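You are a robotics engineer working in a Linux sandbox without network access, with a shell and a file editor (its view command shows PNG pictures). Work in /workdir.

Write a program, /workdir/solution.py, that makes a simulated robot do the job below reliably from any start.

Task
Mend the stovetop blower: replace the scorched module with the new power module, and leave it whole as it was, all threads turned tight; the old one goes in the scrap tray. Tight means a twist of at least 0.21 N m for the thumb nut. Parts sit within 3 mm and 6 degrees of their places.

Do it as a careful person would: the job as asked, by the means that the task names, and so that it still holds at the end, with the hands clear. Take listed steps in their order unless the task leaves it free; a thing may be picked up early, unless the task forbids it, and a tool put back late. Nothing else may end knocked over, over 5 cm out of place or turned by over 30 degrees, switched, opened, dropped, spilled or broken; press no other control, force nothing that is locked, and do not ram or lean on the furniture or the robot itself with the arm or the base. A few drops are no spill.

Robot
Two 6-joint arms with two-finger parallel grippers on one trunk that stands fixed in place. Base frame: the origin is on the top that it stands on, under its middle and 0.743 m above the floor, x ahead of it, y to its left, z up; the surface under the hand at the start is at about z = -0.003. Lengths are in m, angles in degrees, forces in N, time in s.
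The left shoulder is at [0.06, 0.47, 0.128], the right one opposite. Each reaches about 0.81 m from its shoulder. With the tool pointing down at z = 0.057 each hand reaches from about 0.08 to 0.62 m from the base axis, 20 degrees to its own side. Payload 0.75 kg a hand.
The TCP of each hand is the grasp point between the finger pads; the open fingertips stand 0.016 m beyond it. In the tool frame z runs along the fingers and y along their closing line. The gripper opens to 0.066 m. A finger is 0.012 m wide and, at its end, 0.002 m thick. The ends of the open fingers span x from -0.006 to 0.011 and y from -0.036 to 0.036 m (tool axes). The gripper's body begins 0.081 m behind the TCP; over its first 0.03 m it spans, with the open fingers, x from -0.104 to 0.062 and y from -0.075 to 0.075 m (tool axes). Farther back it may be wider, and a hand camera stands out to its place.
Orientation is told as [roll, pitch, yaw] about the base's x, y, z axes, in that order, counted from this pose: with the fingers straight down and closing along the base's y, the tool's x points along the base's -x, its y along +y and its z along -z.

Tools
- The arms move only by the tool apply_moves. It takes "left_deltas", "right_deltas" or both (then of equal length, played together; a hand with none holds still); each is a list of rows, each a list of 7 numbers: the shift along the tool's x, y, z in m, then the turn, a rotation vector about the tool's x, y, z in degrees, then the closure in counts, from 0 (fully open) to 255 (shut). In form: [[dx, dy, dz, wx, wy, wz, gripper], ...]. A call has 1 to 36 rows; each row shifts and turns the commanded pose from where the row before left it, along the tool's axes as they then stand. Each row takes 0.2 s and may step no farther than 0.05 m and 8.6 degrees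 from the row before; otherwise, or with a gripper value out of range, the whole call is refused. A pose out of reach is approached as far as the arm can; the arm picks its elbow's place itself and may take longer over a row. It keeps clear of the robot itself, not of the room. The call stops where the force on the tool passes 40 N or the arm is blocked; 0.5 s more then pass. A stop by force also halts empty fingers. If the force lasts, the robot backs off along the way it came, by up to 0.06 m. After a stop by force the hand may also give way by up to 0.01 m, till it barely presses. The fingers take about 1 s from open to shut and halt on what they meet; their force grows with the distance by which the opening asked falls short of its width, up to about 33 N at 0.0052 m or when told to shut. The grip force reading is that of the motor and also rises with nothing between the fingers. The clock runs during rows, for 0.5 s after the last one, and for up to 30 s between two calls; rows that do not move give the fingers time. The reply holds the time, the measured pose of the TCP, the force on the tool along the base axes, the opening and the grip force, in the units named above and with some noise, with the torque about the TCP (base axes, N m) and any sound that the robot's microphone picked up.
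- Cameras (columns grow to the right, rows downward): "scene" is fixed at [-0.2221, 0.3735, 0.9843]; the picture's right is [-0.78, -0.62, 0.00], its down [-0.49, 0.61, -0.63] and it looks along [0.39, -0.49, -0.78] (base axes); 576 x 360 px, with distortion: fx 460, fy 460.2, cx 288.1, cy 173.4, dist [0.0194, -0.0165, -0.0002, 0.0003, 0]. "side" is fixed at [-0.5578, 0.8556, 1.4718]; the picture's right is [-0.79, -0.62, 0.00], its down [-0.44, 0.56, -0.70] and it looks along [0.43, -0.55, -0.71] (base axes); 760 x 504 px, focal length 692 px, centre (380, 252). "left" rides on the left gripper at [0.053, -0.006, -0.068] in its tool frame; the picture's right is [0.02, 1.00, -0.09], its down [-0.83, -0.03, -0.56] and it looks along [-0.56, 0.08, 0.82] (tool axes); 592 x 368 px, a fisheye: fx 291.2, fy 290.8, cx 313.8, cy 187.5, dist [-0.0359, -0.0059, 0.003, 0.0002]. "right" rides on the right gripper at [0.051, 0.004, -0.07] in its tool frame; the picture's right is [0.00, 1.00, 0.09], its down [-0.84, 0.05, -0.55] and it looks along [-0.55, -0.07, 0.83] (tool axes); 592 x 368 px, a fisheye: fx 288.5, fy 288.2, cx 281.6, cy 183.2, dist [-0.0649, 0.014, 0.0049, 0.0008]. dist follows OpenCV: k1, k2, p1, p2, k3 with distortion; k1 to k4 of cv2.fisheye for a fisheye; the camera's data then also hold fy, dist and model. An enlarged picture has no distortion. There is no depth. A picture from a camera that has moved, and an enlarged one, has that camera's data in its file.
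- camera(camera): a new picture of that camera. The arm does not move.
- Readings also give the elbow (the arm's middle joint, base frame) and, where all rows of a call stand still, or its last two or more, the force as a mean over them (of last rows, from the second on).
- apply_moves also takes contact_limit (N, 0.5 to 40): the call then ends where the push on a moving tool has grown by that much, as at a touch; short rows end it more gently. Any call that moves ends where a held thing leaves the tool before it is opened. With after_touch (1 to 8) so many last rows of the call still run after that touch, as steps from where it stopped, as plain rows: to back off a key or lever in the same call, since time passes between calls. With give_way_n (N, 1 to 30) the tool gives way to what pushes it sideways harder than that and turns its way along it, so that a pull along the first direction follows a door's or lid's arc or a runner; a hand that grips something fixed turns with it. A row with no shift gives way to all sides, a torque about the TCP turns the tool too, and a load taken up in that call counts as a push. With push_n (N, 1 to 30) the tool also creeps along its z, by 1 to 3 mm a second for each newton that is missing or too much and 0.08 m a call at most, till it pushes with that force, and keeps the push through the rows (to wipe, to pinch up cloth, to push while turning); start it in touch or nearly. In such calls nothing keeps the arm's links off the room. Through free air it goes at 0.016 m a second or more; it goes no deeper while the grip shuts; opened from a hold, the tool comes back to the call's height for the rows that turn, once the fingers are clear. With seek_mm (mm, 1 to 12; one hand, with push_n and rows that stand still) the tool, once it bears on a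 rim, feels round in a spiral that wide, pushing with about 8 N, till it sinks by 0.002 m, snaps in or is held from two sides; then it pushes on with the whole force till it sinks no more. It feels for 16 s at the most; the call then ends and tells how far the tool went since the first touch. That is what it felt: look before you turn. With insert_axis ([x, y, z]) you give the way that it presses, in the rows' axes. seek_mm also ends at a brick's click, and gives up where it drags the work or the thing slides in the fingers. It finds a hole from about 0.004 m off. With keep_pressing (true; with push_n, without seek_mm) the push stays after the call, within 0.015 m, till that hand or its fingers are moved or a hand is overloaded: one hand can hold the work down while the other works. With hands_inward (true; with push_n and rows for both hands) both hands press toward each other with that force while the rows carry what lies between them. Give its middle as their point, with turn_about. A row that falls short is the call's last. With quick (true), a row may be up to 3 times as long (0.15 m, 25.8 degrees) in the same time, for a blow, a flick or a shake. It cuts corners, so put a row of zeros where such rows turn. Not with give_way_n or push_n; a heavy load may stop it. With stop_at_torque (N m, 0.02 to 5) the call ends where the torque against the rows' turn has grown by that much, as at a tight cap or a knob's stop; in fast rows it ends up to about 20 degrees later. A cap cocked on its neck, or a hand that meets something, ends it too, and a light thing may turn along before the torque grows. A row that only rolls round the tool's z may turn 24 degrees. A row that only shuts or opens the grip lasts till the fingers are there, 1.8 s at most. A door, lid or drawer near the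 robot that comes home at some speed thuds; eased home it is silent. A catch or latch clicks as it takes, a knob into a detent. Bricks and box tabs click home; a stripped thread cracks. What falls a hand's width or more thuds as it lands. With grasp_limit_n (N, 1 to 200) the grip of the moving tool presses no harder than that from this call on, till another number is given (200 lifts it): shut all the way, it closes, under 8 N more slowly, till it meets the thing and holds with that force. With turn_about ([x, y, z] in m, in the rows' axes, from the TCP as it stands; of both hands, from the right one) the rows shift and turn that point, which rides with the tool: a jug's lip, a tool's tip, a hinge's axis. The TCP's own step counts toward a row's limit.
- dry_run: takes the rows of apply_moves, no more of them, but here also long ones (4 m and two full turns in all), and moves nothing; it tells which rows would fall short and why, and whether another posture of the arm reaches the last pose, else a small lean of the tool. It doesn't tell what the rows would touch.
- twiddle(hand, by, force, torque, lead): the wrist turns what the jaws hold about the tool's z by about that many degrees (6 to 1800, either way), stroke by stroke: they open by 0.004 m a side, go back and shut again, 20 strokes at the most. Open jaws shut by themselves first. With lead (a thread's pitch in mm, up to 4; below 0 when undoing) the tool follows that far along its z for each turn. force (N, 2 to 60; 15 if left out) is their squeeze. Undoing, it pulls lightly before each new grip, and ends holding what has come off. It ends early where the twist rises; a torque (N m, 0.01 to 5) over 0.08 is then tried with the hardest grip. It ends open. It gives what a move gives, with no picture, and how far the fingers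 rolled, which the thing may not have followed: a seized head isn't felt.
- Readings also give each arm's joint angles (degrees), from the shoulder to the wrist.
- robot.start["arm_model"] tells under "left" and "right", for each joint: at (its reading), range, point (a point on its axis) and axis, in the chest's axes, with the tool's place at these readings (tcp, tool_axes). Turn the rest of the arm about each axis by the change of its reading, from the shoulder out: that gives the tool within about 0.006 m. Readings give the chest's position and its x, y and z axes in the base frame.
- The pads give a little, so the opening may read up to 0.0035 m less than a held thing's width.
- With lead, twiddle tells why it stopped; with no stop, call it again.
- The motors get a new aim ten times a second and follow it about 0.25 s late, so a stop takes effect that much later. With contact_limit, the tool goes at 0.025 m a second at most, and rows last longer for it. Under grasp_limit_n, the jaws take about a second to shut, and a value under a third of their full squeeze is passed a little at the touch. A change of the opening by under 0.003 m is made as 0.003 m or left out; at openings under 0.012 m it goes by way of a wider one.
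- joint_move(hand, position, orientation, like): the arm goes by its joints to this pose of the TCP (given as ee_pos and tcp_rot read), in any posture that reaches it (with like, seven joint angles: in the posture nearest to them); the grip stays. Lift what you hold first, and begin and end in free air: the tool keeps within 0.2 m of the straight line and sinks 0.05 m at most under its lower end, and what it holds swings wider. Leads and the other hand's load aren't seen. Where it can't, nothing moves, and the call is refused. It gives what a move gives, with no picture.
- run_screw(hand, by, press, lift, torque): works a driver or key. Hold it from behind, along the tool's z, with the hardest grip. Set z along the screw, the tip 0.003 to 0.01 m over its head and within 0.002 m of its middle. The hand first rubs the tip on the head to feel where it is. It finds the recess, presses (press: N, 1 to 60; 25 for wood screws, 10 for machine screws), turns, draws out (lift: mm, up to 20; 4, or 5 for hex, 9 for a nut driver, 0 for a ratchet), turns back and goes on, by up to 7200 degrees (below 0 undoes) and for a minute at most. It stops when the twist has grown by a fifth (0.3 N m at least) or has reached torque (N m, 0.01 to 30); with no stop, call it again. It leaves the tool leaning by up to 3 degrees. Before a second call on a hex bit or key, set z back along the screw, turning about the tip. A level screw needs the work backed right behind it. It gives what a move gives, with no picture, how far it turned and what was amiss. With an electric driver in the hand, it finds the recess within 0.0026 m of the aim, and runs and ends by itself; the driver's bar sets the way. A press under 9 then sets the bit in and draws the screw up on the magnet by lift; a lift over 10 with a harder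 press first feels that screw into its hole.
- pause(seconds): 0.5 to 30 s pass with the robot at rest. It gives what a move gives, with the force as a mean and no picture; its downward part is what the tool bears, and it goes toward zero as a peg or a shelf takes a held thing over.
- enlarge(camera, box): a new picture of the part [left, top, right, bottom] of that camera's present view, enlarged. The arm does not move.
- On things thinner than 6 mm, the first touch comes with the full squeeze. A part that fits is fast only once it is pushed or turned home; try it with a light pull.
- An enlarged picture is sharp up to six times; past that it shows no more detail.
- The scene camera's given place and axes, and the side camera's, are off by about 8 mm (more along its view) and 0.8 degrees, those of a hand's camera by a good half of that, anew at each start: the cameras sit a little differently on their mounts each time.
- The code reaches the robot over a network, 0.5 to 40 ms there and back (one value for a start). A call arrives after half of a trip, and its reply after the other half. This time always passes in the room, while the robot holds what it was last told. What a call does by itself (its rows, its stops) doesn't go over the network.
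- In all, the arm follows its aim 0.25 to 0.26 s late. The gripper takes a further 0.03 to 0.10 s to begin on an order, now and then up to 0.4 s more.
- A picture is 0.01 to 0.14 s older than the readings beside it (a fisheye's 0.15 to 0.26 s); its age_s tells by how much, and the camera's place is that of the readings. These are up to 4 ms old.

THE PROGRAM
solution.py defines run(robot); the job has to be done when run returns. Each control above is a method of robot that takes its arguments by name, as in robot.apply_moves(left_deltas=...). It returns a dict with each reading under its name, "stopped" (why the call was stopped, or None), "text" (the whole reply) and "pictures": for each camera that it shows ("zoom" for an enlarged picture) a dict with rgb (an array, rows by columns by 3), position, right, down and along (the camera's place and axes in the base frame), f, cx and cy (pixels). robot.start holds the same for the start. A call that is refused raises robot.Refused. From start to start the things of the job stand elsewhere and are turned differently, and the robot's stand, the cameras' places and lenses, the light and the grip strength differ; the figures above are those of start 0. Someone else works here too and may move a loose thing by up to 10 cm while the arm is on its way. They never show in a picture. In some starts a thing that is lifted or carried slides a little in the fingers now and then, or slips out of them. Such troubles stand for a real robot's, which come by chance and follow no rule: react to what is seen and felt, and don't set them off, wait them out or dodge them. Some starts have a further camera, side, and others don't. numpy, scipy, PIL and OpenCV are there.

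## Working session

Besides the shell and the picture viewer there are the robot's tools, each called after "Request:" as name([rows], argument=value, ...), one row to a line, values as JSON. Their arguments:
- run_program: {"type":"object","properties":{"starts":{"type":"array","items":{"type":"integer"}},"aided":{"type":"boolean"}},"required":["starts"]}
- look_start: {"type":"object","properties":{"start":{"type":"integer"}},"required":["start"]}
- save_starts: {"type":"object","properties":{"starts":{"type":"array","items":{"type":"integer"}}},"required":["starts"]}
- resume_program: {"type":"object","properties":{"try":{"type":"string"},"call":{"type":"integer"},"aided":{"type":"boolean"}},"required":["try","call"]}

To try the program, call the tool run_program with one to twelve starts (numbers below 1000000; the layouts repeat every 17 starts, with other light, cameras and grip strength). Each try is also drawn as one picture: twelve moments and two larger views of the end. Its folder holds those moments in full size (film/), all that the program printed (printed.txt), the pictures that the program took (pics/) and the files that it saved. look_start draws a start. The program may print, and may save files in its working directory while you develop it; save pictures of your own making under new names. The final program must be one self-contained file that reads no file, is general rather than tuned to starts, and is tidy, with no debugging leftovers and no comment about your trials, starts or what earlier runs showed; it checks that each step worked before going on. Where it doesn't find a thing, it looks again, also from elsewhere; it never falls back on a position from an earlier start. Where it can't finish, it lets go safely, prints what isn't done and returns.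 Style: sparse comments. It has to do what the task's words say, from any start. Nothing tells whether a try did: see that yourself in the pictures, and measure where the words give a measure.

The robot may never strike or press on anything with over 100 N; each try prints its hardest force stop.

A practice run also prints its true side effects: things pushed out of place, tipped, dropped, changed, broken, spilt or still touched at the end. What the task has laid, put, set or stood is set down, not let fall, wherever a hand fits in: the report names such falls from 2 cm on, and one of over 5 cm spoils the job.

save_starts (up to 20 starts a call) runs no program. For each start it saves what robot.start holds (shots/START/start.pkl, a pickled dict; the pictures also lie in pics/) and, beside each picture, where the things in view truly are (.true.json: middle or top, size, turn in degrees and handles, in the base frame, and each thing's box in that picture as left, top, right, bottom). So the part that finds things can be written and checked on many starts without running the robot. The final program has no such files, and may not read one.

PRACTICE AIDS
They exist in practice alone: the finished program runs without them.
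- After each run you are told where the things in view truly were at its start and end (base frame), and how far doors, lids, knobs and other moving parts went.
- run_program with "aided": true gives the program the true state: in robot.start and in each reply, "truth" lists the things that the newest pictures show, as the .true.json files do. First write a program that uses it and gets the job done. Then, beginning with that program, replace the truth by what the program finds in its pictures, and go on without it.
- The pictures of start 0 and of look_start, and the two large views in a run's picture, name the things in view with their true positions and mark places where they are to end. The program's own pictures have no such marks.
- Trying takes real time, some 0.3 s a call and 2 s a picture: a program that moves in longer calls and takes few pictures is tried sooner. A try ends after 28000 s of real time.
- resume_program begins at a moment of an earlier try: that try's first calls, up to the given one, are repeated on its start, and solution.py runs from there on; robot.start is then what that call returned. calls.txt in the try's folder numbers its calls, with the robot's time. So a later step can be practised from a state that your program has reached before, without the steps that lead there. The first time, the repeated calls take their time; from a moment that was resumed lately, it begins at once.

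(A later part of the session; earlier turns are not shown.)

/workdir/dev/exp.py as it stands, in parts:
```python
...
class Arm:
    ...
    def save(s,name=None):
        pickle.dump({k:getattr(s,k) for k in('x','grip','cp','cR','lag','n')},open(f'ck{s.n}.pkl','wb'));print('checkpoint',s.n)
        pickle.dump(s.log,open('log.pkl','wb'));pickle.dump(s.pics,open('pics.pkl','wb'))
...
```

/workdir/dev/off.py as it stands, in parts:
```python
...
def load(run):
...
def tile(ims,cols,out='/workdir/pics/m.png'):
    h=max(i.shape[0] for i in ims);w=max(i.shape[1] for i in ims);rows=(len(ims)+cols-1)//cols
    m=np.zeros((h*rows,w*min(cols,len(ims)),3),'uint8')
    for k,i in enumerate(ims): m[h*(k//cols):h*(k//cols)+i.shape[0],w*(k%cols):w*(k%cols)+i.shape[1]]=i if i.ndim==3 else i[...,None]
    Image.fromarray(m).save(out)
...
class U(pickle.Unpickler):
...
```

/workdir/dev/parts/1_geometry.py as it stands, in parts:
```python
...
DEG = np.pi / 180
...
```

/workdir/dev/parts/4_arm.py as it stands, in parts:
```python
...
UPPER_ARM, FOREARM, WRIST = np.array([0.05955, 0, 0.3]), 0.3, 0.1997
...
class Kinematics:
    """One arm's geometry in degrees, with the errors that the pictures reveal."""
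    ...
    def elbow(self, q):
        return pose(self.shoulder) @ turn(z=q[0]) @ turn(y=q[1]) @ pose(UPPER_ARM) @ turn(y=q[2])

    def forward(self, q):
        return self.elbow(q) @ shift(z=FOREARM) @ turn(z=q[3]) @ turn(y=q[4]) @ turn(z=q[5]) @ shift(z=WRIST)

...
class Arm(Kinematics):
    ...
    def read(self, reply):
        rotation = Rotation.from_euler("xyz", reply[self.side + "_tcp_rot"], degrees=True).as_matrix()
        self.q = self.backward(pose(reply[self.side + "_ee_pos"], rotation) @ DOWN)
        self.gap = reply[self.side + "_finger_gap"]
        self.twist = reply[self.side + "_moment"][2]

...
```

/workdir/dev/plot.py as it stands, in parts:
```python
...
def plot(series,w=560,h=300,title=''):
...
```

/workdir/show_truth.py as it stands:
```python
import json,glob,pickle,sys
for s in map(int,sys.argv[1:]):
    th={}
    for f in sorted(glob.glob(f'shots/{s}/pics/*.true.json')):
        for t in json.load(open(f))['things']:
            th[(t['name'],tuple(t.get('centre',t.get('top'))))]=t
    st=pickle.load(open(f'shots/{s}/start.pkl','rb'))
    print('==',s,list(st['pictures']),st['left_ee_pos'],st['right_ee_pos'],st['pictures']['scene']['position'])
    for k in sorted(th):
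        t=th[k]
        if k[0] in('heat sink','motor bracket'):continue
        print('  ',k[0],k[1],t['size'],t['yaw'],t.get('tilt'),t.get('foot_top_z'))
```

```bash
cd /workdir && cat lg sh_ build.sh dev/off.py dev/sub.py; ./lg '025_start55' | cut -c1-170
```

```text
#!/bin/bash
# lg RUNGLOB [from] [to]
d=$(ls -d /workdir/runs/$1 | tail -1); awk -v a=${2:-0} -v b=${3:-99999} '$1+0>=a && $1+0<=b && $1 ~ /^[0-9]+$/' $d/log.txt | sed 's/-0\.0/0/g; s/\b0\.0\b/0/g; s/\b0\././g' | (if [ -z "$M" ]; then grep -v "  moved"; else cat; fi) | cut -c1-170
#!/usr/bin/env python3
# sh_ COLS SCALE RUN:glob ...
import sys,glob
sys.path.insert(0,'/workdir');from mont import mont
F=[]
for a in sys.argv[3:]:
    r,g=a.split(':');d=sorted(glob.glob('/workdir/runs/'+(r if '_' in r else '*_start'+r)))[-1]
    for x in g.split(','): F+=sorted(glob.glob(d+'/dbg/'+('%04d'%int(x) if x.isdigit() else x)+'*.jpg'))
mont(F,'/workdir/pics/m.png',int(sys.argv[1]),float(sys.argv[2]));print(len(F))
#!/bin/bash
# ./build.sh  -> practice build with harness ; ./build.sh final -> clean
cd /workdir; python3 - "$1" <<'P'
import glob,sys,re
s='\n\n\n'.join(open(f).read().strip('\n') for f in sorted(glob.glob('dev/parts/*.py')))+'\n'
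if sys.argv[1]=='final': s=re.sub(r'(?m)^\s*note\(.*\n','',s)
else: s+=open('dev/debug.py').read()
compile(s,'solution.py','exec');open('solution.py','w').write(s);print(len(s.split('\n')),'lines')
P
import glob,pickle,sys,time
from PIL import Image
for f in sorted(glob.glob('/workdir/dev/parts/[1-9]*.py')): exec(compile(open(f).read(),f,'exec'))
np.set_printoptions(suppress=True,linewidth=200)
def load(run):
    d=sorted(glob.glob('/workdir/runs/'+run))[-1];P=pickle.load(open(d+'/pics.pkl','rb'));A={k:Kinematics(k) for k in('left','right')};V=[];T={}
    for k,a in A.items():
        s=[p['rgb'][:150].reshape(-1,3) for p in P if p['cam']==k and p['tag']=='survey']
        a.white=np.ones(3,'f4')
        if s: s=np.vstack(s).astype('f4');s=s[s.mean(1)>np.median(s.mean(1))];a.white=np.median(s/s.mean(1)[:,None],0)
    for p in P:
        for t in p['truth'] or []: T[t['name']]=t
        if p['cam'] in A:
            a=A[p['cam']];a.q=np.degrees(p['q']);a.gap=p['gap'];v=View(a,p);v.tag=p['tag'];v.truth={t['name']:t for t in p['truth'] or []};V.append(v)
    return A,V,T
def tpose(t,z=None): return shift(*t['centre'][:2],t['foot_top_z'][0] if z is None else z)@turn(z=t['yaw'])
def paint(v,items,k=1.0,flip=False):
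    im=cv2.resize((255*(v.image/255).clip(0,1)**0.75).astype('u1'),None,fx=k,fy=k,interpolation=cv2.INTER_CUBIC if k>1 else cv2.INTER_AREA)
    for P,col in items:
        for u in (pixels(v.lens,apply(inverse(v.camera()),P))+.5)*k-.5:
            if abs(u).max()<1e4: cv2.circle(im,tuple((u*16).round().astype(int).tolist()),12,col,-1,cv2.LINE_AA,4)
    return im[::-1,::-1] if flip else im
def tile(ims,cols,out='/workdir/pics/m.png'):
    h=max(i.shape[0] for i in ims);w=max(i.shape[1] for i in ims);rows=(len(ims)+cols-1)//cols
    m=np.zeros((h*rows,w*min(cols,len(ims)),3),'uint8')
    for k,i in enumerate(ims): m[h*(k//cols):h*(k//cols)+i.shape[0],w*(k%cols):w*(k%cols)+i.shape[1]]=i if i.ndim==3 else i[...,None]
    Image.fromarray(m).save(out)
RUNS=[d.split('/')[-1] for d in sorted(glob.glob('/workdir/runs/023_*'))]
def note(*a): pass
def note(*a,**k): pass
class U(pickle.Unpickler):
    def persistent_load(s,k): return globals()[k] if isinstance(k,str) else model(*k)
def _img(v):
    image=np.asarray(v.lens["rgb"],"f4")/v.arm.white;v.image=cv2.GaussianBlur(image*np.float32(130/max(np.percentile(image,80),15)),(0,0),0.8);return v
def dbg(run,pat):
    "yields (name, job, extra) with views restored"
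    for d in sorted(glob.glob('/workdir/runs/'+run)):
      for f in sorted(glob.glob(d+'/dbg/'+pat+'*.pkl')):
        J,x=U(open(f,'rb')).load()
        for v in (x or ()):
            for w in (v if isinstance(v,list) else [v]):
                if isinstance(w,View): _img(w)
        yield d.split('start')[-1]+':'+f.split('/')[-1][:-4],J,x
import glob
def sub(k,a,b):
    f=glob.glob(f'/workdir/dev/parts/{k}_*.py')[0] if isinstance(k,int) else k
    s=open(f).read();assert s.count(a)==1,(f,a[:60],s.count(a));open(f,'w').write(s.replace(a,b))
def redef(k,name,new):
    "replace a top-level or method definition"
    import re
    f=glob.glob(f'/workdir/dev/parts/{k}_*.py')[0];L=open(f).read().split('\n')
    I=[i for i,l in enumerate(L) if re.match(rf'\s*(def|class) {name}\b',l)];assert len(I)==1,(name,I);i=I[0];ind=len(L[i])-len(L[i].lstrip());j=i+1
    while j<len(L) and (not L[j].strip() or len(L[j])-len(L[j].lstrip())>ind): j+=1
    if new:
        while not L[j-1].strip(): j-=1
    open(f,'w').write('\n'.join(L[:i]+(new.strip('\n').split('\n') if new else [])+L[j:]))
0 ===== survey 0 0
28 blower .48 [199.8 -129.3 155.0]
29 leaflet [382.0 350.0]
50 marks [.7 1.5 .2 .5 .6 .8 .4 .5 .4 .3 .3 .1 .6 .5 .4 .4 .6 .7 .7 .4]
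50 calibrated .52 [.1 -.1 .1 .6 -.4 -.2 .1 -.2 .5 -.3 -1.2 .4 -.3 -.8 .3 .4 -.3 -.2 0 -.1 .4 .8 1.7 2.2]
50 tuned [190.8 -65.1 -5.4] -92.10 104.13
52 confirm power module .79 [1.5 -181.2 -6.6]
55 confirm scrap tray .47 [195.1 -241.7 -4.9]
56 ===== undo  first nut 128 83
57 stroke room 50 -100.00 [74.3 24.1 68.8 -1.3 88.0 89.4]
59 look blower .61 [-.2 .2 .4 -.1 .1 -.1]
59 misfit first nut .67 [0 -.1 1.8 .1 0 0]
68 step 17 -.54 06 25.80 -5.18
69 step 9 -.55 08 25.80 -5.17
70 step 1 -.66 03 25.80 -5.18
71 step -7 -.24 06 25.80 -5.17
72 step -15 -.40 06 25.80 -5.17
73 step -23 -.46 05 25.80 -5.17
74 step 17 -.48 07 25.80 -5.07
75 step 9 -.15 -.10 25.80 -5.07
76 step 1 -.50 06 25.80 -4.96
77 step -7 -.61 08 25.80 -5.05
79 look blower .61 [-.7 -.8 0 0 0 .3]
79 misfit first nut .65 [-.1 -.1 2.0 .1 .2 0]
79 off centre [-1.8 -.6 -5.0] 34.70
87 look blower .64 [-1.4 -.4 .2 0 0 1.1]
87 misfit first nut .67 [0 -.2 2.3 0 .2 0]
87 off centre [.7 .4 1.7] 35.00
93 look blower .62 [-.4 -.6 0 0 0 .4]
93 misfit first nut .68 [.1 -.2 2.7 .2 .2 0]
93 off centre [-.3 1.0 -1.6] 34.40
100 look blower .63 [.5 .5 .1 0 -.1 -.2]
100 misfit first nut .67 [.1 -.3 3.2 .2 -.2 0]
100 off centre [-.4 1.3 2.3] 35.00
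108 look blower .63 [-.4 0 -.1 0 0 -.1]
108 misfit first nut .68 [.1 -.2 3.6 .3 -.2 0]
108 off centre [.2 .1 -.6] 34.70
110 look blower .62 [.1 .1 0 0 0 0]
110 misfit first nut .67 [-.1 -.2 3.8 .2 .3 0]
110 off centre [0 -.1 -.6] 34.70
112 look blower .64 [-.4 0 .1 0 0 -.1]
112 misfit first nut .67 [0 -.2 4.3 .3 -.2 0]
112 off centre [-.1 .3 .3] 34.70
114 look blower .64 [-.5 -.2 0 0 0 .5]
114 misfit first nut .66 [-.1 -.2 4.6 .1 .2 0]
114 off centre [1.4 .7 .6] 34.70
116 look blower .63 [0 .3 -.1 0 0 -.1]
116 misfit first nut .67 [.1 -.2 5.0 .3 -.2 0]
116 off centre [1.0 1.2 1.3] 34.70
118 look blower .62 [-.4 -.4 .1 0 0 .1]
118 misfit first nut .66 [-.1 -.1 5.2 .2 .1 0]
118 off centre [1.6 1.4 .9] 34.70
124 look blower .61 [-1.4 -1.2 -.3 0 0 1.1]
124 misfit first nut .69 [.1 -.3 5.8 .3 -.2 0]
124 off centre [1.6 .7 -2.6] 34.40
132 look blower .62 [-.2 .1 0 0 0 0]
132 misfit first nut .68 [0 -.2 6.1 .3 .1 0]
132 off centre [2.2 .5 -1.1] 34.40
138 look blower .63 [-.7 -.9 0 0 0 .5]
138 misfit first nut .69 [.1 -.3 6.6 .4 .1 0]
138 off centre [.5 .7 -.7] 34.70
140 look blower .62 [-.4 .5 .2 0 0 .1]
140 misfit first nut .68 [0 -.3 7.0 .3 .2 0]
140 off centre [1.6 .3 -.1] 34.70
142 look blower .64 [-.2 -.4 0 -.1 0 -.2]
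142 misfit first nut .70 [-.1 -.2 7.3 .4 -.3 0]
142 off centre [1.6 2.0 1.1] 34.40
148 look blower .59 [0 .1 -.5 0 0 .2]
148 misfit first nut .69 [.2 -.4 7.5 .5 .3 0]
148 off centre [.1 -.6 -4.5] 35.00
152 look blower .55 [-.1 -.8 -.2 .1 .1 .7]
152 misfit first nut .68 [.2 -.5 7.8 .6 -.1 0]
152 off centre [.8 .3 -.5] 34.40
154 look blower .57 [-.1 .7 .2 0 0 -.4]
154 misfit first nut .68 [.1 -.3 7.6 .3 .2 0]
157 look blower .62 [-.1 -.1 .3 0 0 -.1]
157 misfit first nut .67 [.3 -.3 9.2 .4 .4 0]
161 ===== park  first nut 405 355
162 grip first nut 15.00
164 look blower .63 [-.1 -.1 -.9 0 0 .1]
167 closed first nut 03 [.2 -.3 -.6 .1 0 0]
169 look first nut .67 [-.5 -.4 .8 .1 -.4 0]
172 look first nut .62 [.1 .1 .1 1.0 -.3 0]
177 touch 8.00 4.37
181 look first nut .64 [-.7 .2 .9 0 0 1.9]
181 ===== undo  second nut 440 386
182 stroke room 80 40.00 [71.2 3.8 98.0 -1.1 79.2 -57.6]
184 look blower .58 [-.2 -.1 .3 0 -.1 .2]
184 misfit second nut .67 [0 -.5 2.5 .4 -.3 0]
193 step 32 -.71 06 24.10 -.81
194 step 24 -.44 06 24.10 -.82
195 step 16 -.32 07 24.10 -.81
196 step 8 -.46 06 24.10 -.91
197 step 0 -.61 06 24.10 -.91
198 step -8 -.44 06 24.10 -.92
199 step -16 -.12 06 24.10 -.91
200 step -24 -.15 05 24.10 -.90
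201 step -32 -.37 -.13 24.10 -.52
202 step -40 -.23 09 24.10 -.51
204 look blower .59 [2.0 1.2 -.1 0 0 1.0]
204 misfit second nut .64 [0 -.2 3.0 .4 -.1 0]
204 off centre [0 .5 -.6] 35.30
206 look blower .59 [-.7 -.3 -.2 0 0 -.5]
206 misfit second nut .61 [.1 -.2 3.7 .5 -.1 0]
206 off centre [-1.6 -.1 -1.9] 34.40
210 look blower .60 [0 -.3 .1 0 0 .1]
210 misfit second nut .58 [0 -.2 4.4 .5 .1 0]
210 off centre [-.4 .2 -1.4] 34.40
215 look blower .59 [0 .1 .1 0 0 0]
215 misfit second nut .59 [0 -.2 5.0 .5 -.1 0]
215 off centre [-.5 .5 -2.7] 34.70
223 look blower .59 [.6 -.1 -.3 0 0 .3]
223 misfit second nut .63 [0 -.2 5.6 .5 -.2 0]
223 off centre [.2 -.8 .7] 34.40
225 look blower .59 [.1 0 0 0 0 0]
225 misfit second nut .59 [0 -.2 6.4 .6 -.1 0]
225 off centre [-.6 .1 .5] 34.40
227 look blower .59 [0 .1 .2 0 0 -.1]
227 misfit second nut .63 [-.1 -.1 7.2 .6 .1 0]
227 off centre [-.5 -.4 -.3] 34.70
229 look blower .61 [-.1 -.3 -.1 0 0 0]
229 misfit second nut .66 [-.1 -.4 7.4 0 0 0]
232 look blower .64 [-.3 .1 -.2 0 0 -.1]
232 misfit second nut .63 [0 -.1 8.2 .5 0 0]
234 off centre [-.6 -.1 2.7] 35.00
240 look blower .61 [.3 -.4 .4 0 0 .1]
240 misfit second nut .59 [.2 -.2 7.7 .4 .2 0]
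240 off centre [-.8 -1.0 -3.2] 34.70
247 look blower .61 [.1 -.1 0 0 0 .2]
247 misfit second nut .62 [0 -.3 7.9 .4 -.1 0]
250 look blower .58 [-.2 .3 -.3 0 0 0]
250 misfit second nut .64 [-.1 -.2 13.1 .3 -.4 0]
254 ===== park  second nut 626 565
255 grip second nut 15.00
258 look blower .55 [.4 -.2 .1 0 -.1 -.1]
262 closed second nut -.23 [-.5 .5 0 -.2 0 0]
264 look second nut .48 [-.8 -.7 -3.6 -.4 .6 0]
264 Traceback (most recent call last):
```

View /workdir/start0/pics/000_side.png

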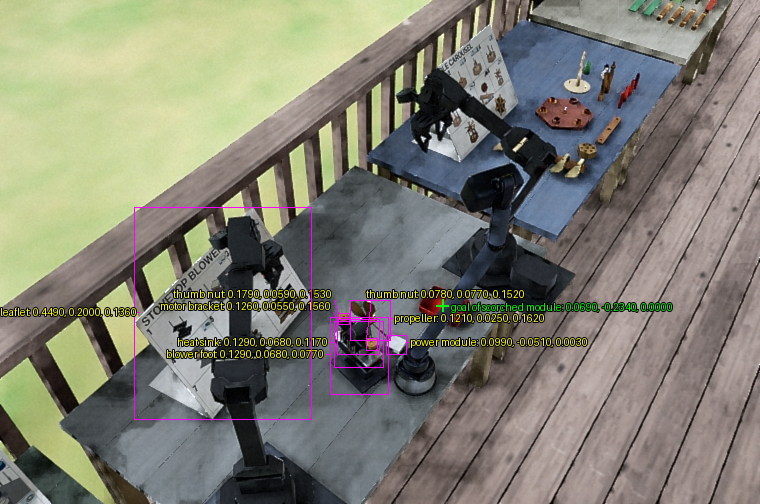

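```bash
cd /workdir && M=1 ./lg '025_start55' 247 270 | cut -c1-170; tail -5 runs/025_start55/log.txt; ./sh_ 3 0.7 '55:0247_m,0250_m,0250_l,258,264'
```

```text
247 look blower .61 [.1 -.1 0 0 0 .2]
247 misfit second nut .62 [0 -.3 7.9 .4 -.1 0]
249   moved [.2 -.4 -.4 .2 -.3 0] [-.1 .3 .4] [0 -.1 -.6 0 .7 0] [-.3 22.0 8.1 -.6 -3.0 1.9]
250 look blower .58 [-.2 .3 -.3 0 0 0]
250 misfit second nut .64 [-.1 -.2 13.1 .3 -.4 0]
251   moved [.3 -.1 -1.3 .2 .4 .3] [-.1 .5 .7] [0 .2 .6 0 -.7 0] [-.2 1.7 .2 -.6 .1 2.1]
254   moved [-.5 -1.8 -1.9 1.7 .9 -1.3] [-.2 .3 2.1] [0 -.8 -5.9 0 6.7 0] [-1.1 19.9 6.6 1.0 -1.9 .8]
254 ===== park  second nut 626 565
255 grip second nut 15.00
257   moved [-.7 -2.9 -3.4 -1.8 4.6 2.1] [.7 -1.0 3.6] [0 0 8.3 0 -8.2 0] [.3 19.3 -2.0 -.4 4.3 -1.2]
258 look blower .55 [.4 -.2 .1 0 -.1 -.1]
259   moved [-.6 -1.6 1.9 1.6 -.9 2.0] [-.4 -.6 0] [.1 .7 4.4 .1 -5.0 -.1] [.7 -.5 1.8 -.8 .3 -.1]
260   moved [-2.2 .7 1.0 -1.2 -1.2 -2.6] [1.7 -.6 -1.0] [.1 .5 1.7 -.2 -2.1 -.2] [-.9 1.0 1.9 .1 -.5 -2.1]
261   moved [.2 2.2 -2.8 1.4 3.1 .3] [-.5 .5 0] [.2 -.1 -.1 .1 .1 .3] [-2.5 2.4 4.8 -1.0 .8 -2.5]
262 closed second nut -.23 [-.5 .5 0 -.2 0 0]
263   moved [1.1 6.5 4.2 3.4 1.1 0] [-2.3 -.7 -6.3] [0 -.5 -2.7 0 3.1 0] [-.3 27.8 11.7 .5 -1.2 -1.2]
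264 look second nut .48 [-.8 -.7 -3.6 -.4 .6 0]
264 Traceback (most recent call last):
    ~~~~~~~~~~^^^^^^^^^^^^
  File "solution.py", line 1134, in check_load
    raise Trouble(f"the {thing.name} has slipped")
<run_path>.Trouble: the second nut has slipped

5
```

View /workdir/pics/m.png

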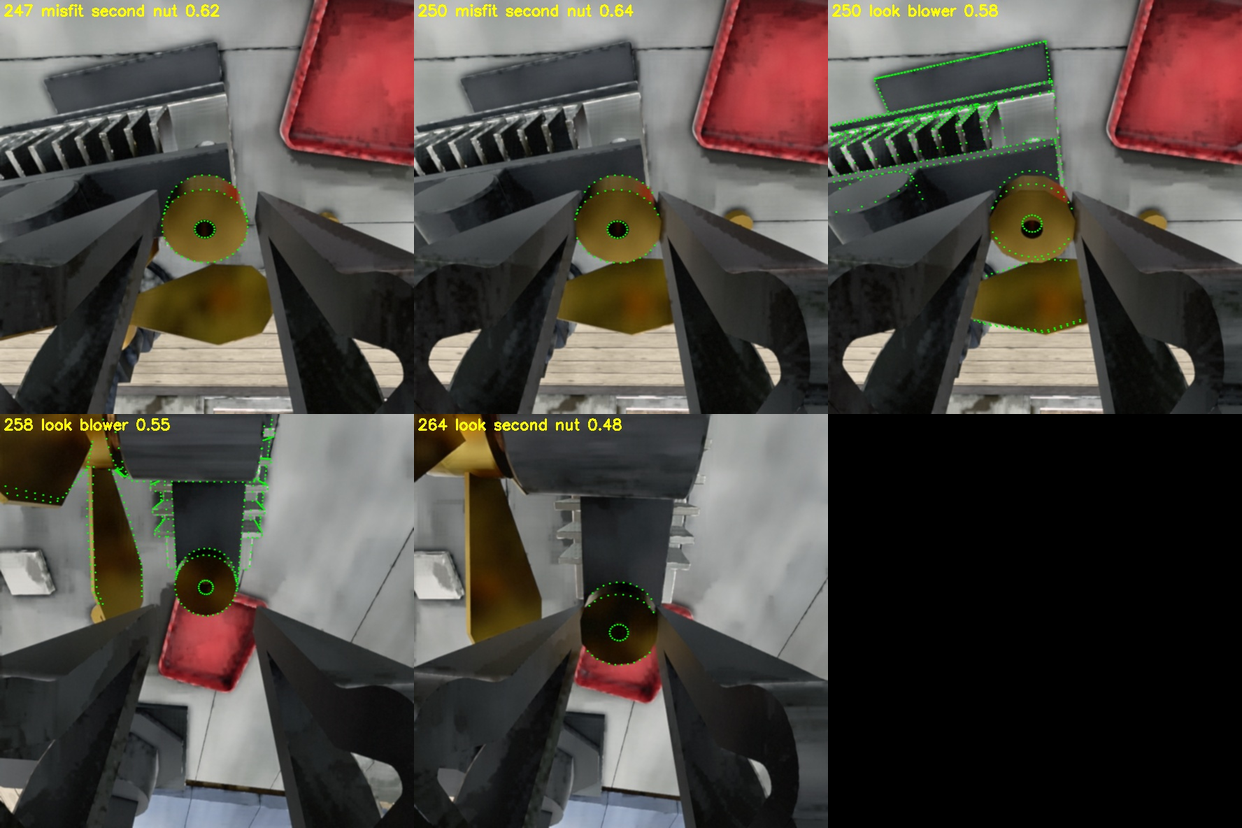

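```bash
cd /workdir; grep -n "=====" runs/025_start54/log.txt | cut -c1-80; ./lg '025_start54' 395 | cut -c1-140 | head -70
```

```text
1:0 ===== survey 0 0
40:56 ===== attune  blower 133 89
54:77 ===== undo  first nut 172 115
149:151 ===== park  first nut 398 387
166:172 ===== undo  second nut 433 417
272:258 ===== park  second nut 679 647
290:281 ===== park  motor bracket 720 682
305:299 ===== park  heat sink 755 711
322:321 ===== pile  copper plate 798 743
337:340 ===== pass_on  scorched module 836 771
352:358 ===== scrap  scorched module 871 795
371:381 ===== mount  power module 918 824
397:410 ===== mount  copper plate 973 861
396 look power module .75 [0 .3 .2 -.6 0 0]
406 touch 10.00 6.51
407 mounted power module [-.4 .4 2.1 .4 .5 -.2]
410 look blower .62 [-.1 -.2 -.3 -.1 -.1 .2]
410 misfit power module .80 [-.2 -.1 1.0 0 -1.4 -.3]
410 ===== mount  copper plate 973 861
411 grip copper plate 10.83
413 look copper plate .70 [.1 -.1 0 -.1 -.1 0]
417 closed copper plate -.28 [-.2 .6 -.6 0 0 .1]
419 look copper plate .76 [.2 .3 -.6 -1.2 -.7 -.1]
421 look copper plate .71 [.2 .2 -.6 -.2 .5 -.2]
426 look copper plate .75 [-.3 .1 .3 0 .1 0]
426 entry 0 0 [-1.9 -1.9] [0 0 73.2 .2 .1 -.2]
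428 look copper plate .74 [.3 .2 -.1 0 .1 0]
438 look copper plate .74 [-.3 -.3 0 .1 -.1 0]
438 entry 0 0 [-.5 .2] [-.9 1.0 71.5 .6 .2 .2]
440 look copper plate .73 [.1 .3 -.4 -.5 -.1 0]
445 look copper plate .74 [-.1 -.6 .3 .4 -.1 0]
445 entry 1 0 [-3.2 -1.9] [1.0 1.5 73.9 .9 .1 0]
447 look copper plate .72 [-.1 .3 .1 .1 .1 -.1]
453 look copper plate .77 [.3 .3 0 -.1 -.1 0]
453 entry -1 0 [-2.9 -2.9] [-.4 .3 74.2 0 -.5 -.1]
455 look copper plate .71 [-.2 0 0 -.4 .1 .1]
460 look copper plate .73 [.2 -.2 -.3 0 0 0]
460 entry 0 1 [-2.9 -4.1] [-.4 -.4 74.8 -.5 .1 .3]
462 look copper plate .72 [-.3 .1 .3 .4 0 -.1]
472 look copper plate .75 [.1 -.2 .2 -.1 -.1 -.1]
472 entry 0 -1 [-5.2 -5.5] [-.5 0 76.7 .1 .2 -.2]
474 look copper plate .74 [0 .3 0 0 .1 0]
477 look copper plate .74 [-.2 -.4 .1 0 -.1 0]
477 entry 1.30 1.30 [-2.1 -2.1] [2.1 1.6 73.4 .2 0 -.2]
479 look copper plate .73 [.3 .2 -.3 0 -.1 0]
486 look copper plate .74 [-.2 -.1 -.1 .1 .2 -.1]
486 entry -1.30 -1.30 [-4.6 -4.7] [-1.4 -1.6 75.9 0 -.2 -.3]
488 look copper plate .73 [.2 -.1 .3 -.1 -.1 0]
498 look copper plate .71 [-.2 0 0 -.9 .2 0]
498 entry 1.30 -1.30 [.5 -.9] [2.2 -1.6 71.5 -.5 .3 -.2]
500 look copper plate .71 [.2 -.1 0 0 .1 0]
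508 look copper plate .71 [.1 -.1 -.2 0 -.1 .1]
508 entry -1.30 1.30 [-4.2 -4.6] [-2.1 2.1 75.7 -.2 -.4 .1]
510 look copper plate .72 [0 .3 -.2 -.5 0 .1]
510 Traceback (most recent call last):
```

```bash
cd /workdir && grep -n "=====" runs/025_start66/log.txt | cut -c1-80; ./lg '025_start66' 0 | tail -16; python3 show_truth.py 3 4 11 15 | cut -c1-150 | grep -i "nut\|foot\|start"
```

```text
1:0 ===== survey 0 0
40:56 ===== attune  blower 132 85
54:77 ===== pass_on  power module 177 114
75:100 ===== undo  first nut 223 146
224:228 ===== park  first nut 577 455
241:247 ===== undo  second nut 608 480
306:303 ===== park  second nut 767 616
325:327 ===== park  motor bracket 811 647
304 grip second nut 14.13
307 look blower .53 [-.1 .7 -.2 -.1 .2 .1]
314 closed second nut 09 [.8 -2.1 -.2 -.1 0 -.1]
316 look second nut .56 [.4 -1.0 -.1 -2.3 .4 0]
319 look second nut .61 [-.1 .1 -.2 -1.1 .5 0]
323 touch 6.00 1.49
327 look second nut .67 [-.6 -.3 -.2 0 0 -.9]
327 ===== park  motor bracket 811 647
328 grip motor bracket 15.00
330 look blower .64 [-.7 -3.2 -.3 -.1 .3 -.6]
337 closed motor bracket -1.18 [-1.6 -.3 -2.7 -.5 .1 .2]
339 look motor bracket .60 [.1 -.1 .8 .4 -1.3 0]
342 look motor bracket .62 [.7 -1.0 -1.8 -3.1 .3 -2.2]
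345 touch 4.00 .56
349 look motor bracket .17 [-.7 -.2 -1.0 -1.7 2.8 -.3]
366 Traceback (most recent call last):
   blower foot (0.248, 0.117, 0.078) [0.133, 0.09, 0.168] -110.0 0 [-0.006, 0.162]
   thumb nut (0.229, 0.067, 0.156) [0.028, 0.028, 0.016] -110.0 0 [0.148, 0.165]
   thumb nut (0.266, 0.168, 0.157) [0.028, 0.028, 0.016] 0.0 0 [0.149, 0.165]
   blower foot (0.185, -0.064, 0.073) [0.129, 0.087, 0.163] -92.0 0 [-0.008, 0.154]
   thumb nut (0.183, -0.116, 0.151) [0.027, 0.027, 0.016] 156.0 0 [0.143, 0.159]
   thumb nut (0.187, -0.012, 0.15) [0.027, 0.027, 0.016] -33.0 0 [0.143, 0.158]
   blower foot (0.154, -0.141, 0.067) [0.115, 0.078, 0.145] -108.0 0 [-0.006, 0.139]
   thumb nut (0.14, -0.185, 0.134) [0.024, 0.024, 0.014] -108.0 0 [0.128, 0.141]
   thumb nut (0.169, -0.097, 0.136) [0.024, 0.024, 0.014] 8.0 0 [0.129, 0.143]
   blower foot (0.163, -0.01, 0.07) [0.115, 0.078, 0.145] -66.0 0 [-0.003, 0.142]
   thumb nut (0.145, 0.032, 0.137) [0.024, 0.024, 0.014] -66.0 0 [0.13, 0.144]
   thumb nut (0.182, -0.052, 0.139) [0.024, 0.024, 0.014] 33.0 0 [0.132, 0.146]
```

```bash
cd /workdir && M=1 ./lg '025_start54' 414 478 | cut -c1-150 | grep -v look; M=1 ./lg '025_start55' 57 68 | cut -c1-150
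```

```text
414   moved [-2.1 -2.0 -1.7 1.7 .3 -6.7] [.1 -1.2 1.5] [-.1 5.2 5.2 .2 -9.8 .1] [-3.2 -.9 -1.1 1.3 2.1 -6.2]
415   moved [3.0 .3 -.2 -3.3 -.6 2.2] [.3 -.2 0] [.2 .2 .2 -.2 0 .7] [1.0 .5 -.5 -.2 1.2 -.4]
416   moved [1.1 -1.4 1.8 -1.3 -1.6 .8] [-.1 .5 -.2] [-.3 1.6 1.4 .3 -2.9 -.2] [1.7 -1.3 1.6 -2.1 .4 .7]
417 closed copper plate -.28 [-.2 .6 -.6 0 0 .1]
418   moved [-1.9 -5.1 1.9 1.4 .4 -.5] [-.5 .9 1.0] [0 -2.1 -2.2 0 4.3 0] [-1.5 14.8 9.6 1.0 -2.4 -2.2]
420   moved [2.7 3.8 .6 -.2 1.5 1.6] [1.5 1.1 -2.9] [.5 1.8 -.9 .1 -.9 4.4] [.6 3.9 1.2 -1.3 2.7 -.1]
422   moved [.5 2.3 .4 -.4 1.4 2.3] [0 .5 -1.8] [-.6 -.2 1.5 .5 -1.9 -.8] [1.7 21.5 1.0 -1.8 3.3 2.9]
423   moved [.5 2.3 .4 -.4 1.4 2.3] [0 .5 -1.8] [-.1 -.2 0 0 -.1 -.2] [1.7 22.2 1.0 -1.8 4.0 4.1]
424   moved [.5 2.3 .4 -.4 1.4 2.3] [0 .5 -1.8] [-.1 -.2 0 0 -.1 -.2] [1.7 22.2 1.0 -1.8 4.0 4.1]
426 entry 0 0 [-1.9 -1.9] [0 0 73.2 .2 .1 -.2]
427   moved [-.4 1.2 -.1 .6 3.8 -.8] [-.6 1.0 -.8] [0 -.2 -1.3 0 1.5 0] [.7 20.7 6.2 -.5 1.0 3.0]
429   moved [.9 3.1 .6 -1.1 0 .5] [.2 .1 -2.4] [-.1 -.3 1.3 .1 -1.9 -.3] [1.0 23.0 1.4 -1.1 2.7 2.2]
430   moved [.8 3.0 .2 1.0 -.2 .1] [.9 .2 -2.2] [-.1 -.3 -.1 .1 0 0] [.9 23.0 1.1 -.7 2.4 1.9]
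431   moved [.8 2.9 .5 1.0 -.3 .2] [.9 .3 -2.2] [-.1 -.3 0 -.1 0 0] [.9 24.3 1.3 -.7 2.3 1.9]
432   moved [.1 0 .9 .4 -1.7 .3] [.3 -.1 -.5] [0 0 0 .8 0 0] [1.0 24.3 2.2 -1.3 .6 2.2]
433   moved [.1 -.1 .8 .7 .4 .1] [.1 .6 -.3] [0 0 0 0 .8 0] [1.2 24.2 3.0 -.6 -2.4 2.3]
434   moved [-.6 .3 -.6 1.5 -1.2 -1.6] [.4 -.6 .1] [0 0 0 .8 .8 0] [.6 24.5 2.4 .1 -3.8 .7]
435   moved [.1 -.3 .6 0 -2.3 .1] [.3 -.4 -.1] [0 0 0 0 .8 0] [.7 24.2 3.0 .1 -5.4 .9]
436   moved [-.4 -.2 .1 .7 -.6 -.5] [0 -.2 .1] [0 0 0 0 .8 0] [.3 24.0 3.1 .7 -4.9 .4]
438 entry 0 0 [-.5 .2] [-.9 1.0 71.5 .6 .2 .2]
439   moved [-.5 2.2 3.0 -.9 1.2 -1.9] [-1.2 .9 -3.1] [0 -.2 -1.7 0 1.9 .1] [-.3 24.5 9.2 -.3 -3.5 -1.1]
441   moved [-.9 4.5 -.9 0 .9 .6] [-.4 -.7 -2.7] [.2 .1 .4 .2 -1.4 .5] [-1.7 5.4 .2 -.7 3.6 -.2]
442   moved [-.4 4.6 1.1 -.7 -1.9 4.2] [-.2 -.8 -3.8] [.1 -.4 .1 0 -.1 -.1] [-1.2 27.4 2.2 -1.4 .7 3.4]
443   moved [.4 1.9 1.4 -.6 -.9 3.1] [0 .1 -2.1] [0 -.5 -.1 .1 .2 -.4] [-.3 26.3 7.6 -1.4 -5.6 5.0]
445 entry 1 0 [-3.2 -1.9] [1.0 1.5 73.9 .9 .1 0]
446   moved [.3 2.0 2.2 -1.6 2.8 -1.1] [-1.1 1.3 -2.5] [0 -.1 -1.4 0 1.5 .1] [0 26.8 8.5 -.9 -1.8 1.4]
448   moved [-.9 2.8 -2.5 -.3 3.1 -.3] [-.5 -.5 -.7] [-.2 -.7 1.7 -.2 -2.7 -.2] [.5 28.2 -1.8 2.8 6.2 3.2]
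449   moved [-.7 -2.1 3.2 -1.8 -3.9 -4.8] [-1.1 -.4 -.2] [0 0 0 .8 0 0] [-.2 26.1 1.4 -2.5 2.3 -1.6]
450   moved [.1 0 0 -.3 .1 -3.3] [-.1 0 0] [0 0 0 .8 0 .8] [-.2 26.1 1.4 -1.9 2.4 -3.8]
451   moved [.1 -.8 1.3 .1 -1.9 -1.3] [.1 0 -.1] [0 0 0 0 0 .8] [-.1 25.2 2.7 -1.9 .5 -3.3]
453 entry -1 0 [-2.9 -2.9] [-.4 .3 74.2 0 -.5 -.1]
454   moved [-.1 .7 3.9 -.2 2.4 -.5] [-1.2 2.0 -2.5] [0 -.1 -1.2 0 1.3 0] [-.4 27.5 10.1 -.7 -2.2 -.7]
456   moved [-1.2 5.4 1.5 -1.8 -2.1 -1.5] [-1.0 -1.2 -4.6] [.3 .4 .2 -.2 -.7 .3] [-1.9 6.4 .9 1.3 2.5 -4.1]
457   moved [.1 -.3 .9 1.9 2.2 2.5] [.1 1.4 -.2] [.1 -.5 -.1 .2 .2 .2] [-.6 26.4 7.1 .1 -2.5 -.9]
458   moved [.2 -1.0 1.4 -.9 -.5 -.1] [-.4 .4 -.1] [0 0 -.1 -.2 -.2 -.3] [-.5 25.7 7.6 2.2 3.1 3.4]
460 entry 0 1 [-2.9 -4.1] [-.4 -.4 74.8 -.5 .1 .3]
461   moved [.2 0 4.3 -.1 1.3 -.1] [-.9 2.0 -2.2] [0 -.1 -1.2 0 1.3 0] [-.5 26.6 10.6 0 -3.3 .6]
463   moved [.4 1.2 2.3 -1.4 -1.5 2.1] [-.3 .1 -2.0] [0 .4 .4 .1 -1.3 .2] [-.4 3.6 1.7 -.6 2.0 -1.2]
464   moved [.9 1.8 1.0 2.0 4.2 -1.7] [.4 2.2 -1.7] [0 -.1 -.2 .1 .2 -.2] [.1 28.4 7.2 .3 -.4 1.8]
465   moved [1.1 -.6 .3 -.6 -1.2 .8] [.6 0 .3] [-.1 -.2 -.1 -.2 -.4 .2] [.2 26.0 6.5 2.5 1.6 -2.6]
466   moved [.1 -.8 .8 .7 .3 4.2] [0 .6 .1] [0 0 0 .8 .8 0] [.3 25.2 7.4 -1.1 -4.3 1.5]
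467   moved [.3 0 -.2 0 1.6 2.8] [0 .5 .1] [0 0 0 0 .8 .8] [.6 25.2 7.2 -1.1 -2.9 -.5]
468   moved [-.6 .2 -.4 2.1 .9 .3] [.2 .2 .1] [0 0 0 .8 .8 0] [0 25.4 6.7 .7 -2.8 -.2]
469   moved [0 -.7 -.2 -1.5 2.3 1.7] [-.8 .5 .6] [0 0 0 0 0 .8] [.1 24.6 6.6 -.8 -.5 -.3]
470   moved [0 -.1 .1 .7 3.1 0] [-.3 1.1 0] [0 0 0 0 .8 0] [.1 24.5 6.7 -.1 -.1 -.3]
472 entry 0 -1 [-5.2 -5.5] [-.5 0 76.7 .1 .2 -.2]
473   moved [-.2 1.0 2.6 0 -.8 -.4] [-.4 .5 -2.1] [0 -.1 -.8 0 .9 0] [-.1 10.5 8.8 -.1 -2.5 -.5]
475   moved [.7 1.3 -.1 -1.8 1.0 2.9] [-.2 .1 -.9] [.3 -.2 1.0 .2 -1.3 0] [0 27.9 .5 -2.2 3.2 2.8]
477 entry 1.30 1.30 [-2.1 -2.1] [2.1 1.6 73.4 .2 0 -.2]
478   moved [-.2 -.6 4.0 0 -.6 -.6] [-.8 1.2 -1.7] [0 -.2 -1.3 0 1.5 0] [.1 26.0 10.2 -.1 -2.4 2.7]
57 stroke room 50 -100.00 [74.3 24.1 68.8 -1.3 88.0 89.4]
58   moved [.4 9.3 -8.0 1.3 3.7 -.5] [-.1 2.5 -3.6] [8.6 7.8 -4.2 .1 -3.5 10.5] [-1.6 8.7 -2.7 -.8 6.7 -2.6]
59 look blower .61 [-.2 .2 .4 -.1 .1 -.1]
59 misfit first nut .67 [0 -.1 1.8 .1 0 0]
60   moved [-.2 7.8 3.1 1.3 -5.8 -.3] [.2 1.8 -8.1] [-.1 -.9 2.8 0 -2.3 .1] [.9 19.7 2.3 .3 -1.3 -2.2]
61   moved [-.9 8.0 1.1 -1.7 -3.0 -.1] [1.7 1.1 -7.3] [0 -.8 -.3 -.1 .6 0] [.2 21.4 4.9 0 -2.8 -2.0]
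62   moved [-.9 8.2 0 -.7 -.2 -.1] [1.2 .6 -6.9] [.1 -.8 -.1 .2 .3 0] [.2 23.1 4.4 -3.1 -1.4 -2.0]
63   moved [-.8 7.8 -2.2 1.3 .5 0] [.5 1.0 -5.3] [.1 -.8 4.8 .1 -4.8 0] [-2.6 24.2 -1.6 -1.1 3.6 -1.9]
64   moved [.9 7.8 -1.4 -2.7 -.3 1.0] [.5 1.0 -5.8] [.1 -.8 .2 -.1 -.1 0] [-1.0 25.7 -1.9 -1.0 2.7 -1.0]
65   moved [.9 5.7 1.9 2.4 -2.5 .7] [-1.4 .9 -5.7] [-.1 -.8 .1 .3 0 -.1] [-.9 25.1 1.4 -.1 .6 -1.2]
66   moved [.3 .1 -.3 -.6 2.1 .6] [-.2 -.6 .1] [0 0 0 .8 0 0] [-.6 25.2 1.1 -3.1 2.7 -.6]
67   moved [-.1 0 -.1 2.0 .5 -.2] [-.6 0 0] [0 0 0 0 .8 0] [-.7 25.2 1.0 -1.1 -.8 -.8]
68 step 17 -.54 06 25.80 -5.18
```

```bash
cd /workdir && head -c 1500 runs/025_start54/calls.txt; echo; ls runs/025_start54; cat dev/plot.py; cat > dev/t.py <<'E'
exec(open('off.py').read())
D=[]
for d in sorted(glob.glob('/workdir/runs/025_*')):
    for f in sorted(glob.glob(d+'/dbg/*.pkl')):
        if 'misfit' in f: continue
        J,x=U(open(f,'rb')).load()
        for k,a in enumerate(J.bench.arms): D.append((int(d.split('start')[1]),k,*a.q,*(a.q-a.aim)))
np.save('/tmp/lag.npy',np.unique(np.array(D),axis=0))
E
cd dev && time python3 t.py
```

```text
1 1.1 s joint_move
2 2.2 s joint_move
3 3.9 s apply_moves
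4 5.6 s apply_moves
5 9.1 s apply_moves
6 9.2 s camera
7 12.3 s apply_moves
8 12.3 s camera
9 15.2 s apply_moves
10 15.2 s camera
11 20.0 s apply_moves
12 20.0 s camera
13 23.5 s apply_moves
14 23.5 s camera
15 27.9 s apply_moves
16 31.4 s apply_moves
17 31.4 s camera
18 34.8 s apply_moves
19 34.8 s camera
20 37.7 s apply_moves
21 37.7 s camera
22 43.0 s apply_moves
23 43.0 s camera
24 46.6 s apply_moves
25 46.6 s camera
26 50.9 s apply_moves
27 55.1 s apply_moves
28 55.1 s camera
29 58.9 s apply_moves
30 63.8 s apply_moves
31 63.8 s enlarge
32 67.5 s apply_moves
33 67.5 s enlarge
34 71.5 s apply_moves
35 71.5 s enlarge
36 74.4 s apply_moves
37 74.4 s enlarge
38 78.2 s apply_moves
39 78.2 s enlarge
40 81.6 s apply_moves
41 81.6 s enlarge
42 86.6 s apply_moves
43 86.6 s enlarge
44 90.7 s apply_moves
45 90.8 s enlarge
46 93.7 s apply_moves
47 93.7 s enlarge
48 97.7 s apply_moves
49 97.7 s enlarge
50 102.4 s apply_moves
51 113.5 s apply_moves
52 113.5 s enlarge
53 119.8 s apply_moves
54 128.5 s apply_moves
55 128.6 s enlarge
56 133.8 s apply_moves
57 138.3 s apply_moves
58 138.3 s enlarge
59 141.1 s apply_moves
60 141.1 s enlarge
61 144.0 s apply_moves
62 144.0 s enlarge
63 146.6 s apply_moves
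64 146.6 s enlarge
65 149.9 s apply_moves
66 149.9 s enlarge
67 153.1 s apply_moves
68 153.1 s enlarge
69 157.7 s apply_moves
70 157.7 s enlarge
71 161.0 s apply_moves
72 161.0 s enlarge
73 163.8 s apply_moves
74 163.8 s enlarge
75 
calls.txt
dbg
film
film.png
log.txt
pics
printed.txt
solution.py
import numpy as np,cv2
def plot(series,w=560,h=300,title=''):
    im=np.full((h,w,3),255,'uint8');A=np.vstack([np.c_[x,y] for x,y in series]);lo=A.min(0);hi=A.max(0)+1e-9
    f=lambda P:np.c_[50+(P[:,0]-lo[0])/(hi[0]-lo[0])*(w-60),h-20-(P[:,1]-lo[1])/(hi[1]-lo[1])*(h-40)].astype(np.int32)
    for t in np.linspace(0,1,5):
        v=lo+t*(hi-lo);u=f(v[None])[0];cv2.line(im,(50,u[1]),(w-10,u[1]),(220,)*3);cv2.putText(im,f'{v[1]:.3g}',(2,u[1]),0,0.4,(0,0,0));cv2.putText(im,f'{v[0]:.3g}',(u[0]-25,h-4),0,0.4,(0,0,0))
    for (x,y),c in zip(series,[(255,0,0),(0,0,255),(0,150,0),(200,0,200),(0,150,150),(150,100,0)]*5):
        P=f(np.c_[x,y]);cv2.polylines(im,[P],False,c,1,cv2.LINE_AA)
        for p in P: cv2.circle(im,tuple(map(int,p)),2,c,-1)
    cv2.putText(im,title,(60,14),0,0.5,(0,0,0));return im
real	0m41.137s
user	0m40.743s
sys	0m0.320s
```

```bash
cd /workdir/dev && sed -i "s/def plot(series,w=560,h=300,title=''):/def plot(series,w=560,h=300,title='',line=True):/; s/cv2.polylines(im,\[P\],False,c,1,cv2.LINE_AA)/line and cv2.polylines(im,[P],False,c,1,cv2.LINE_AA) is None/" plot.py && cat > t.py <<'E'
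exec(open('off.py').read())
from plot import plot
D=np.load('/tmp/lag.npy');K=Kinematics('left')
def feats(q):
    r=lambda p:(p-K.shoulder)[:2]@[np.cos(q[0]*DEG),np.sin(q[0]*DEG)]
    T=K.forward(q);e=r(K.elbow(q)[:3,3]);w=r(T[:3,3]-T[:3,2]*WRIST);t=r(T[:3,3]);return e,w-e,t-w
F=np.array([feats(q) for q in D[:,2:8]])
ts=F@[1.6,1,0.35];te=F@[0,1,0.35]
ims=[]
for s,k in((54,0),(55,1),(62,1),(66,1)):
    m=(D[:,0]==s)&(D[:,1]==k)
    ims+=[plot([(ts[m],D[m,9])],420,280,f'{s} shoulder',False),plot([(te[m],D[m,10])],420,280,'elbow',False),plot([(F[m,2],D[m,12])],420,280,'wrist',False)]
tile(ims,3)
E
python3 t.py
```

```text
(no output)
```

View /workdir/pics/m.png

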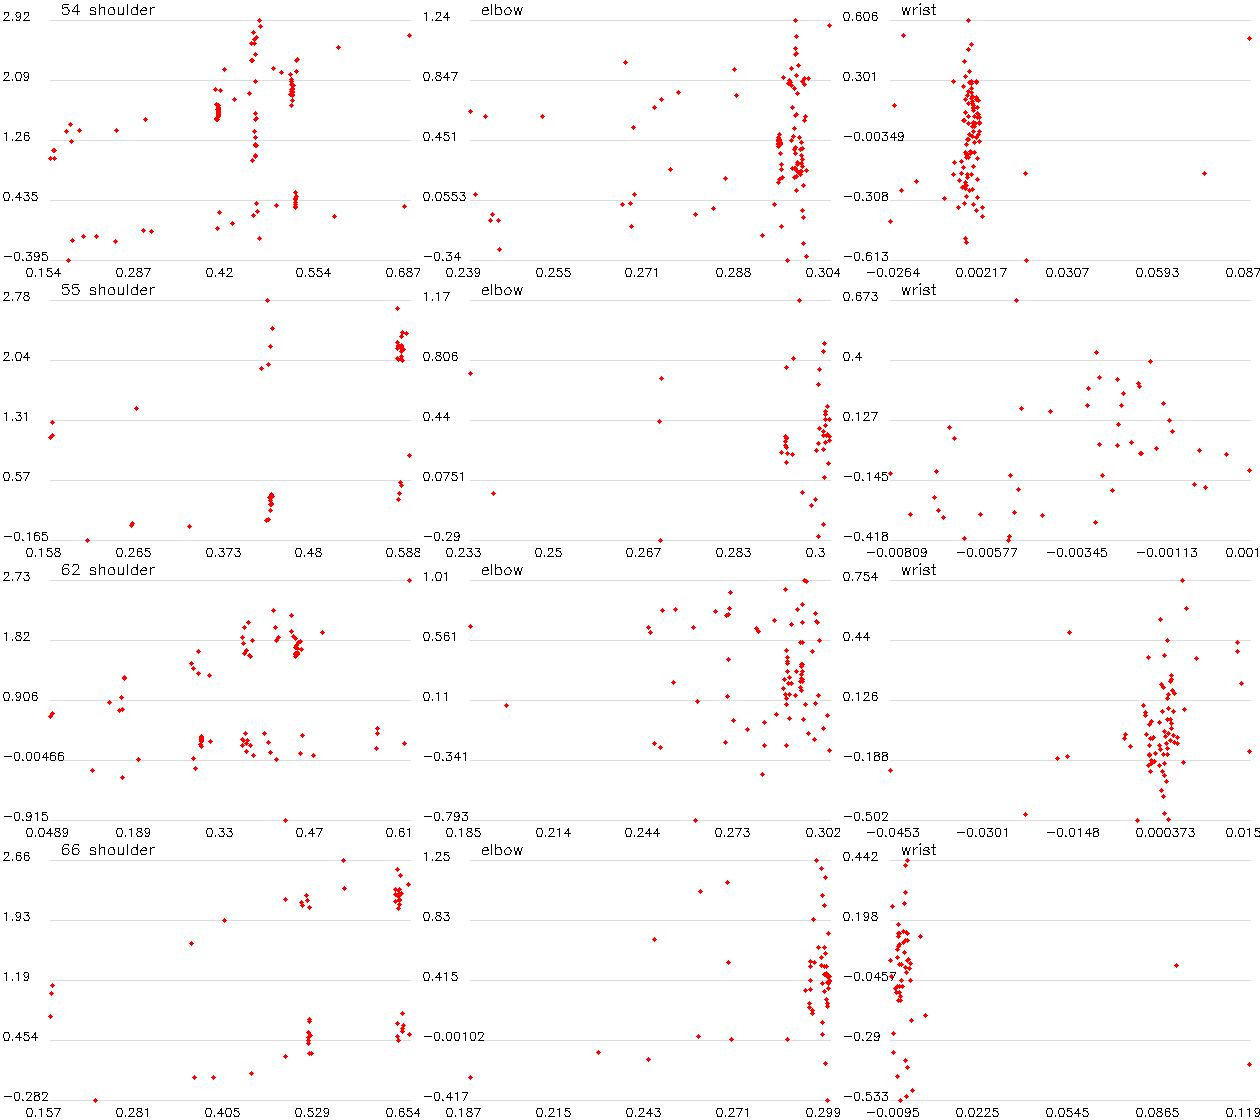

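```bash
cd /workdir; ./lg '025_start62' 240 300 | grep -i "bracket\|touch"; ./sh_ 3 0.7 '66:339,342,349' "62:$(./lg '025_start62' 240 330 | grep 'look motor' | cut -d' ' -f1 | tr '\n' ',' | sed 's/,$//')"
```

```text
240 grip motor bracket 15.00
249 closed motor bracket -1.08 [-.5 -.2 .1 -.1 -.1 .1]
251 look motor bracket .62 [.5 -.3 .4 -.2 -1.5 0]
254 look motor bracket .59 [-.3 .4 0 0 -.2 -.1]
257 touch 4.00 .39
261 look motor bracket .31 [3.2 -2.8 -.7 1.9 .9 -.5]
287 confirm motor bracket .14 [377.5 .8 -5.4]
290 confirm motor bracket .23 [368.7 20.9 -5.1]
293 confirm motor bracket .49 [378.4 -1.2 -4.6]
6
```

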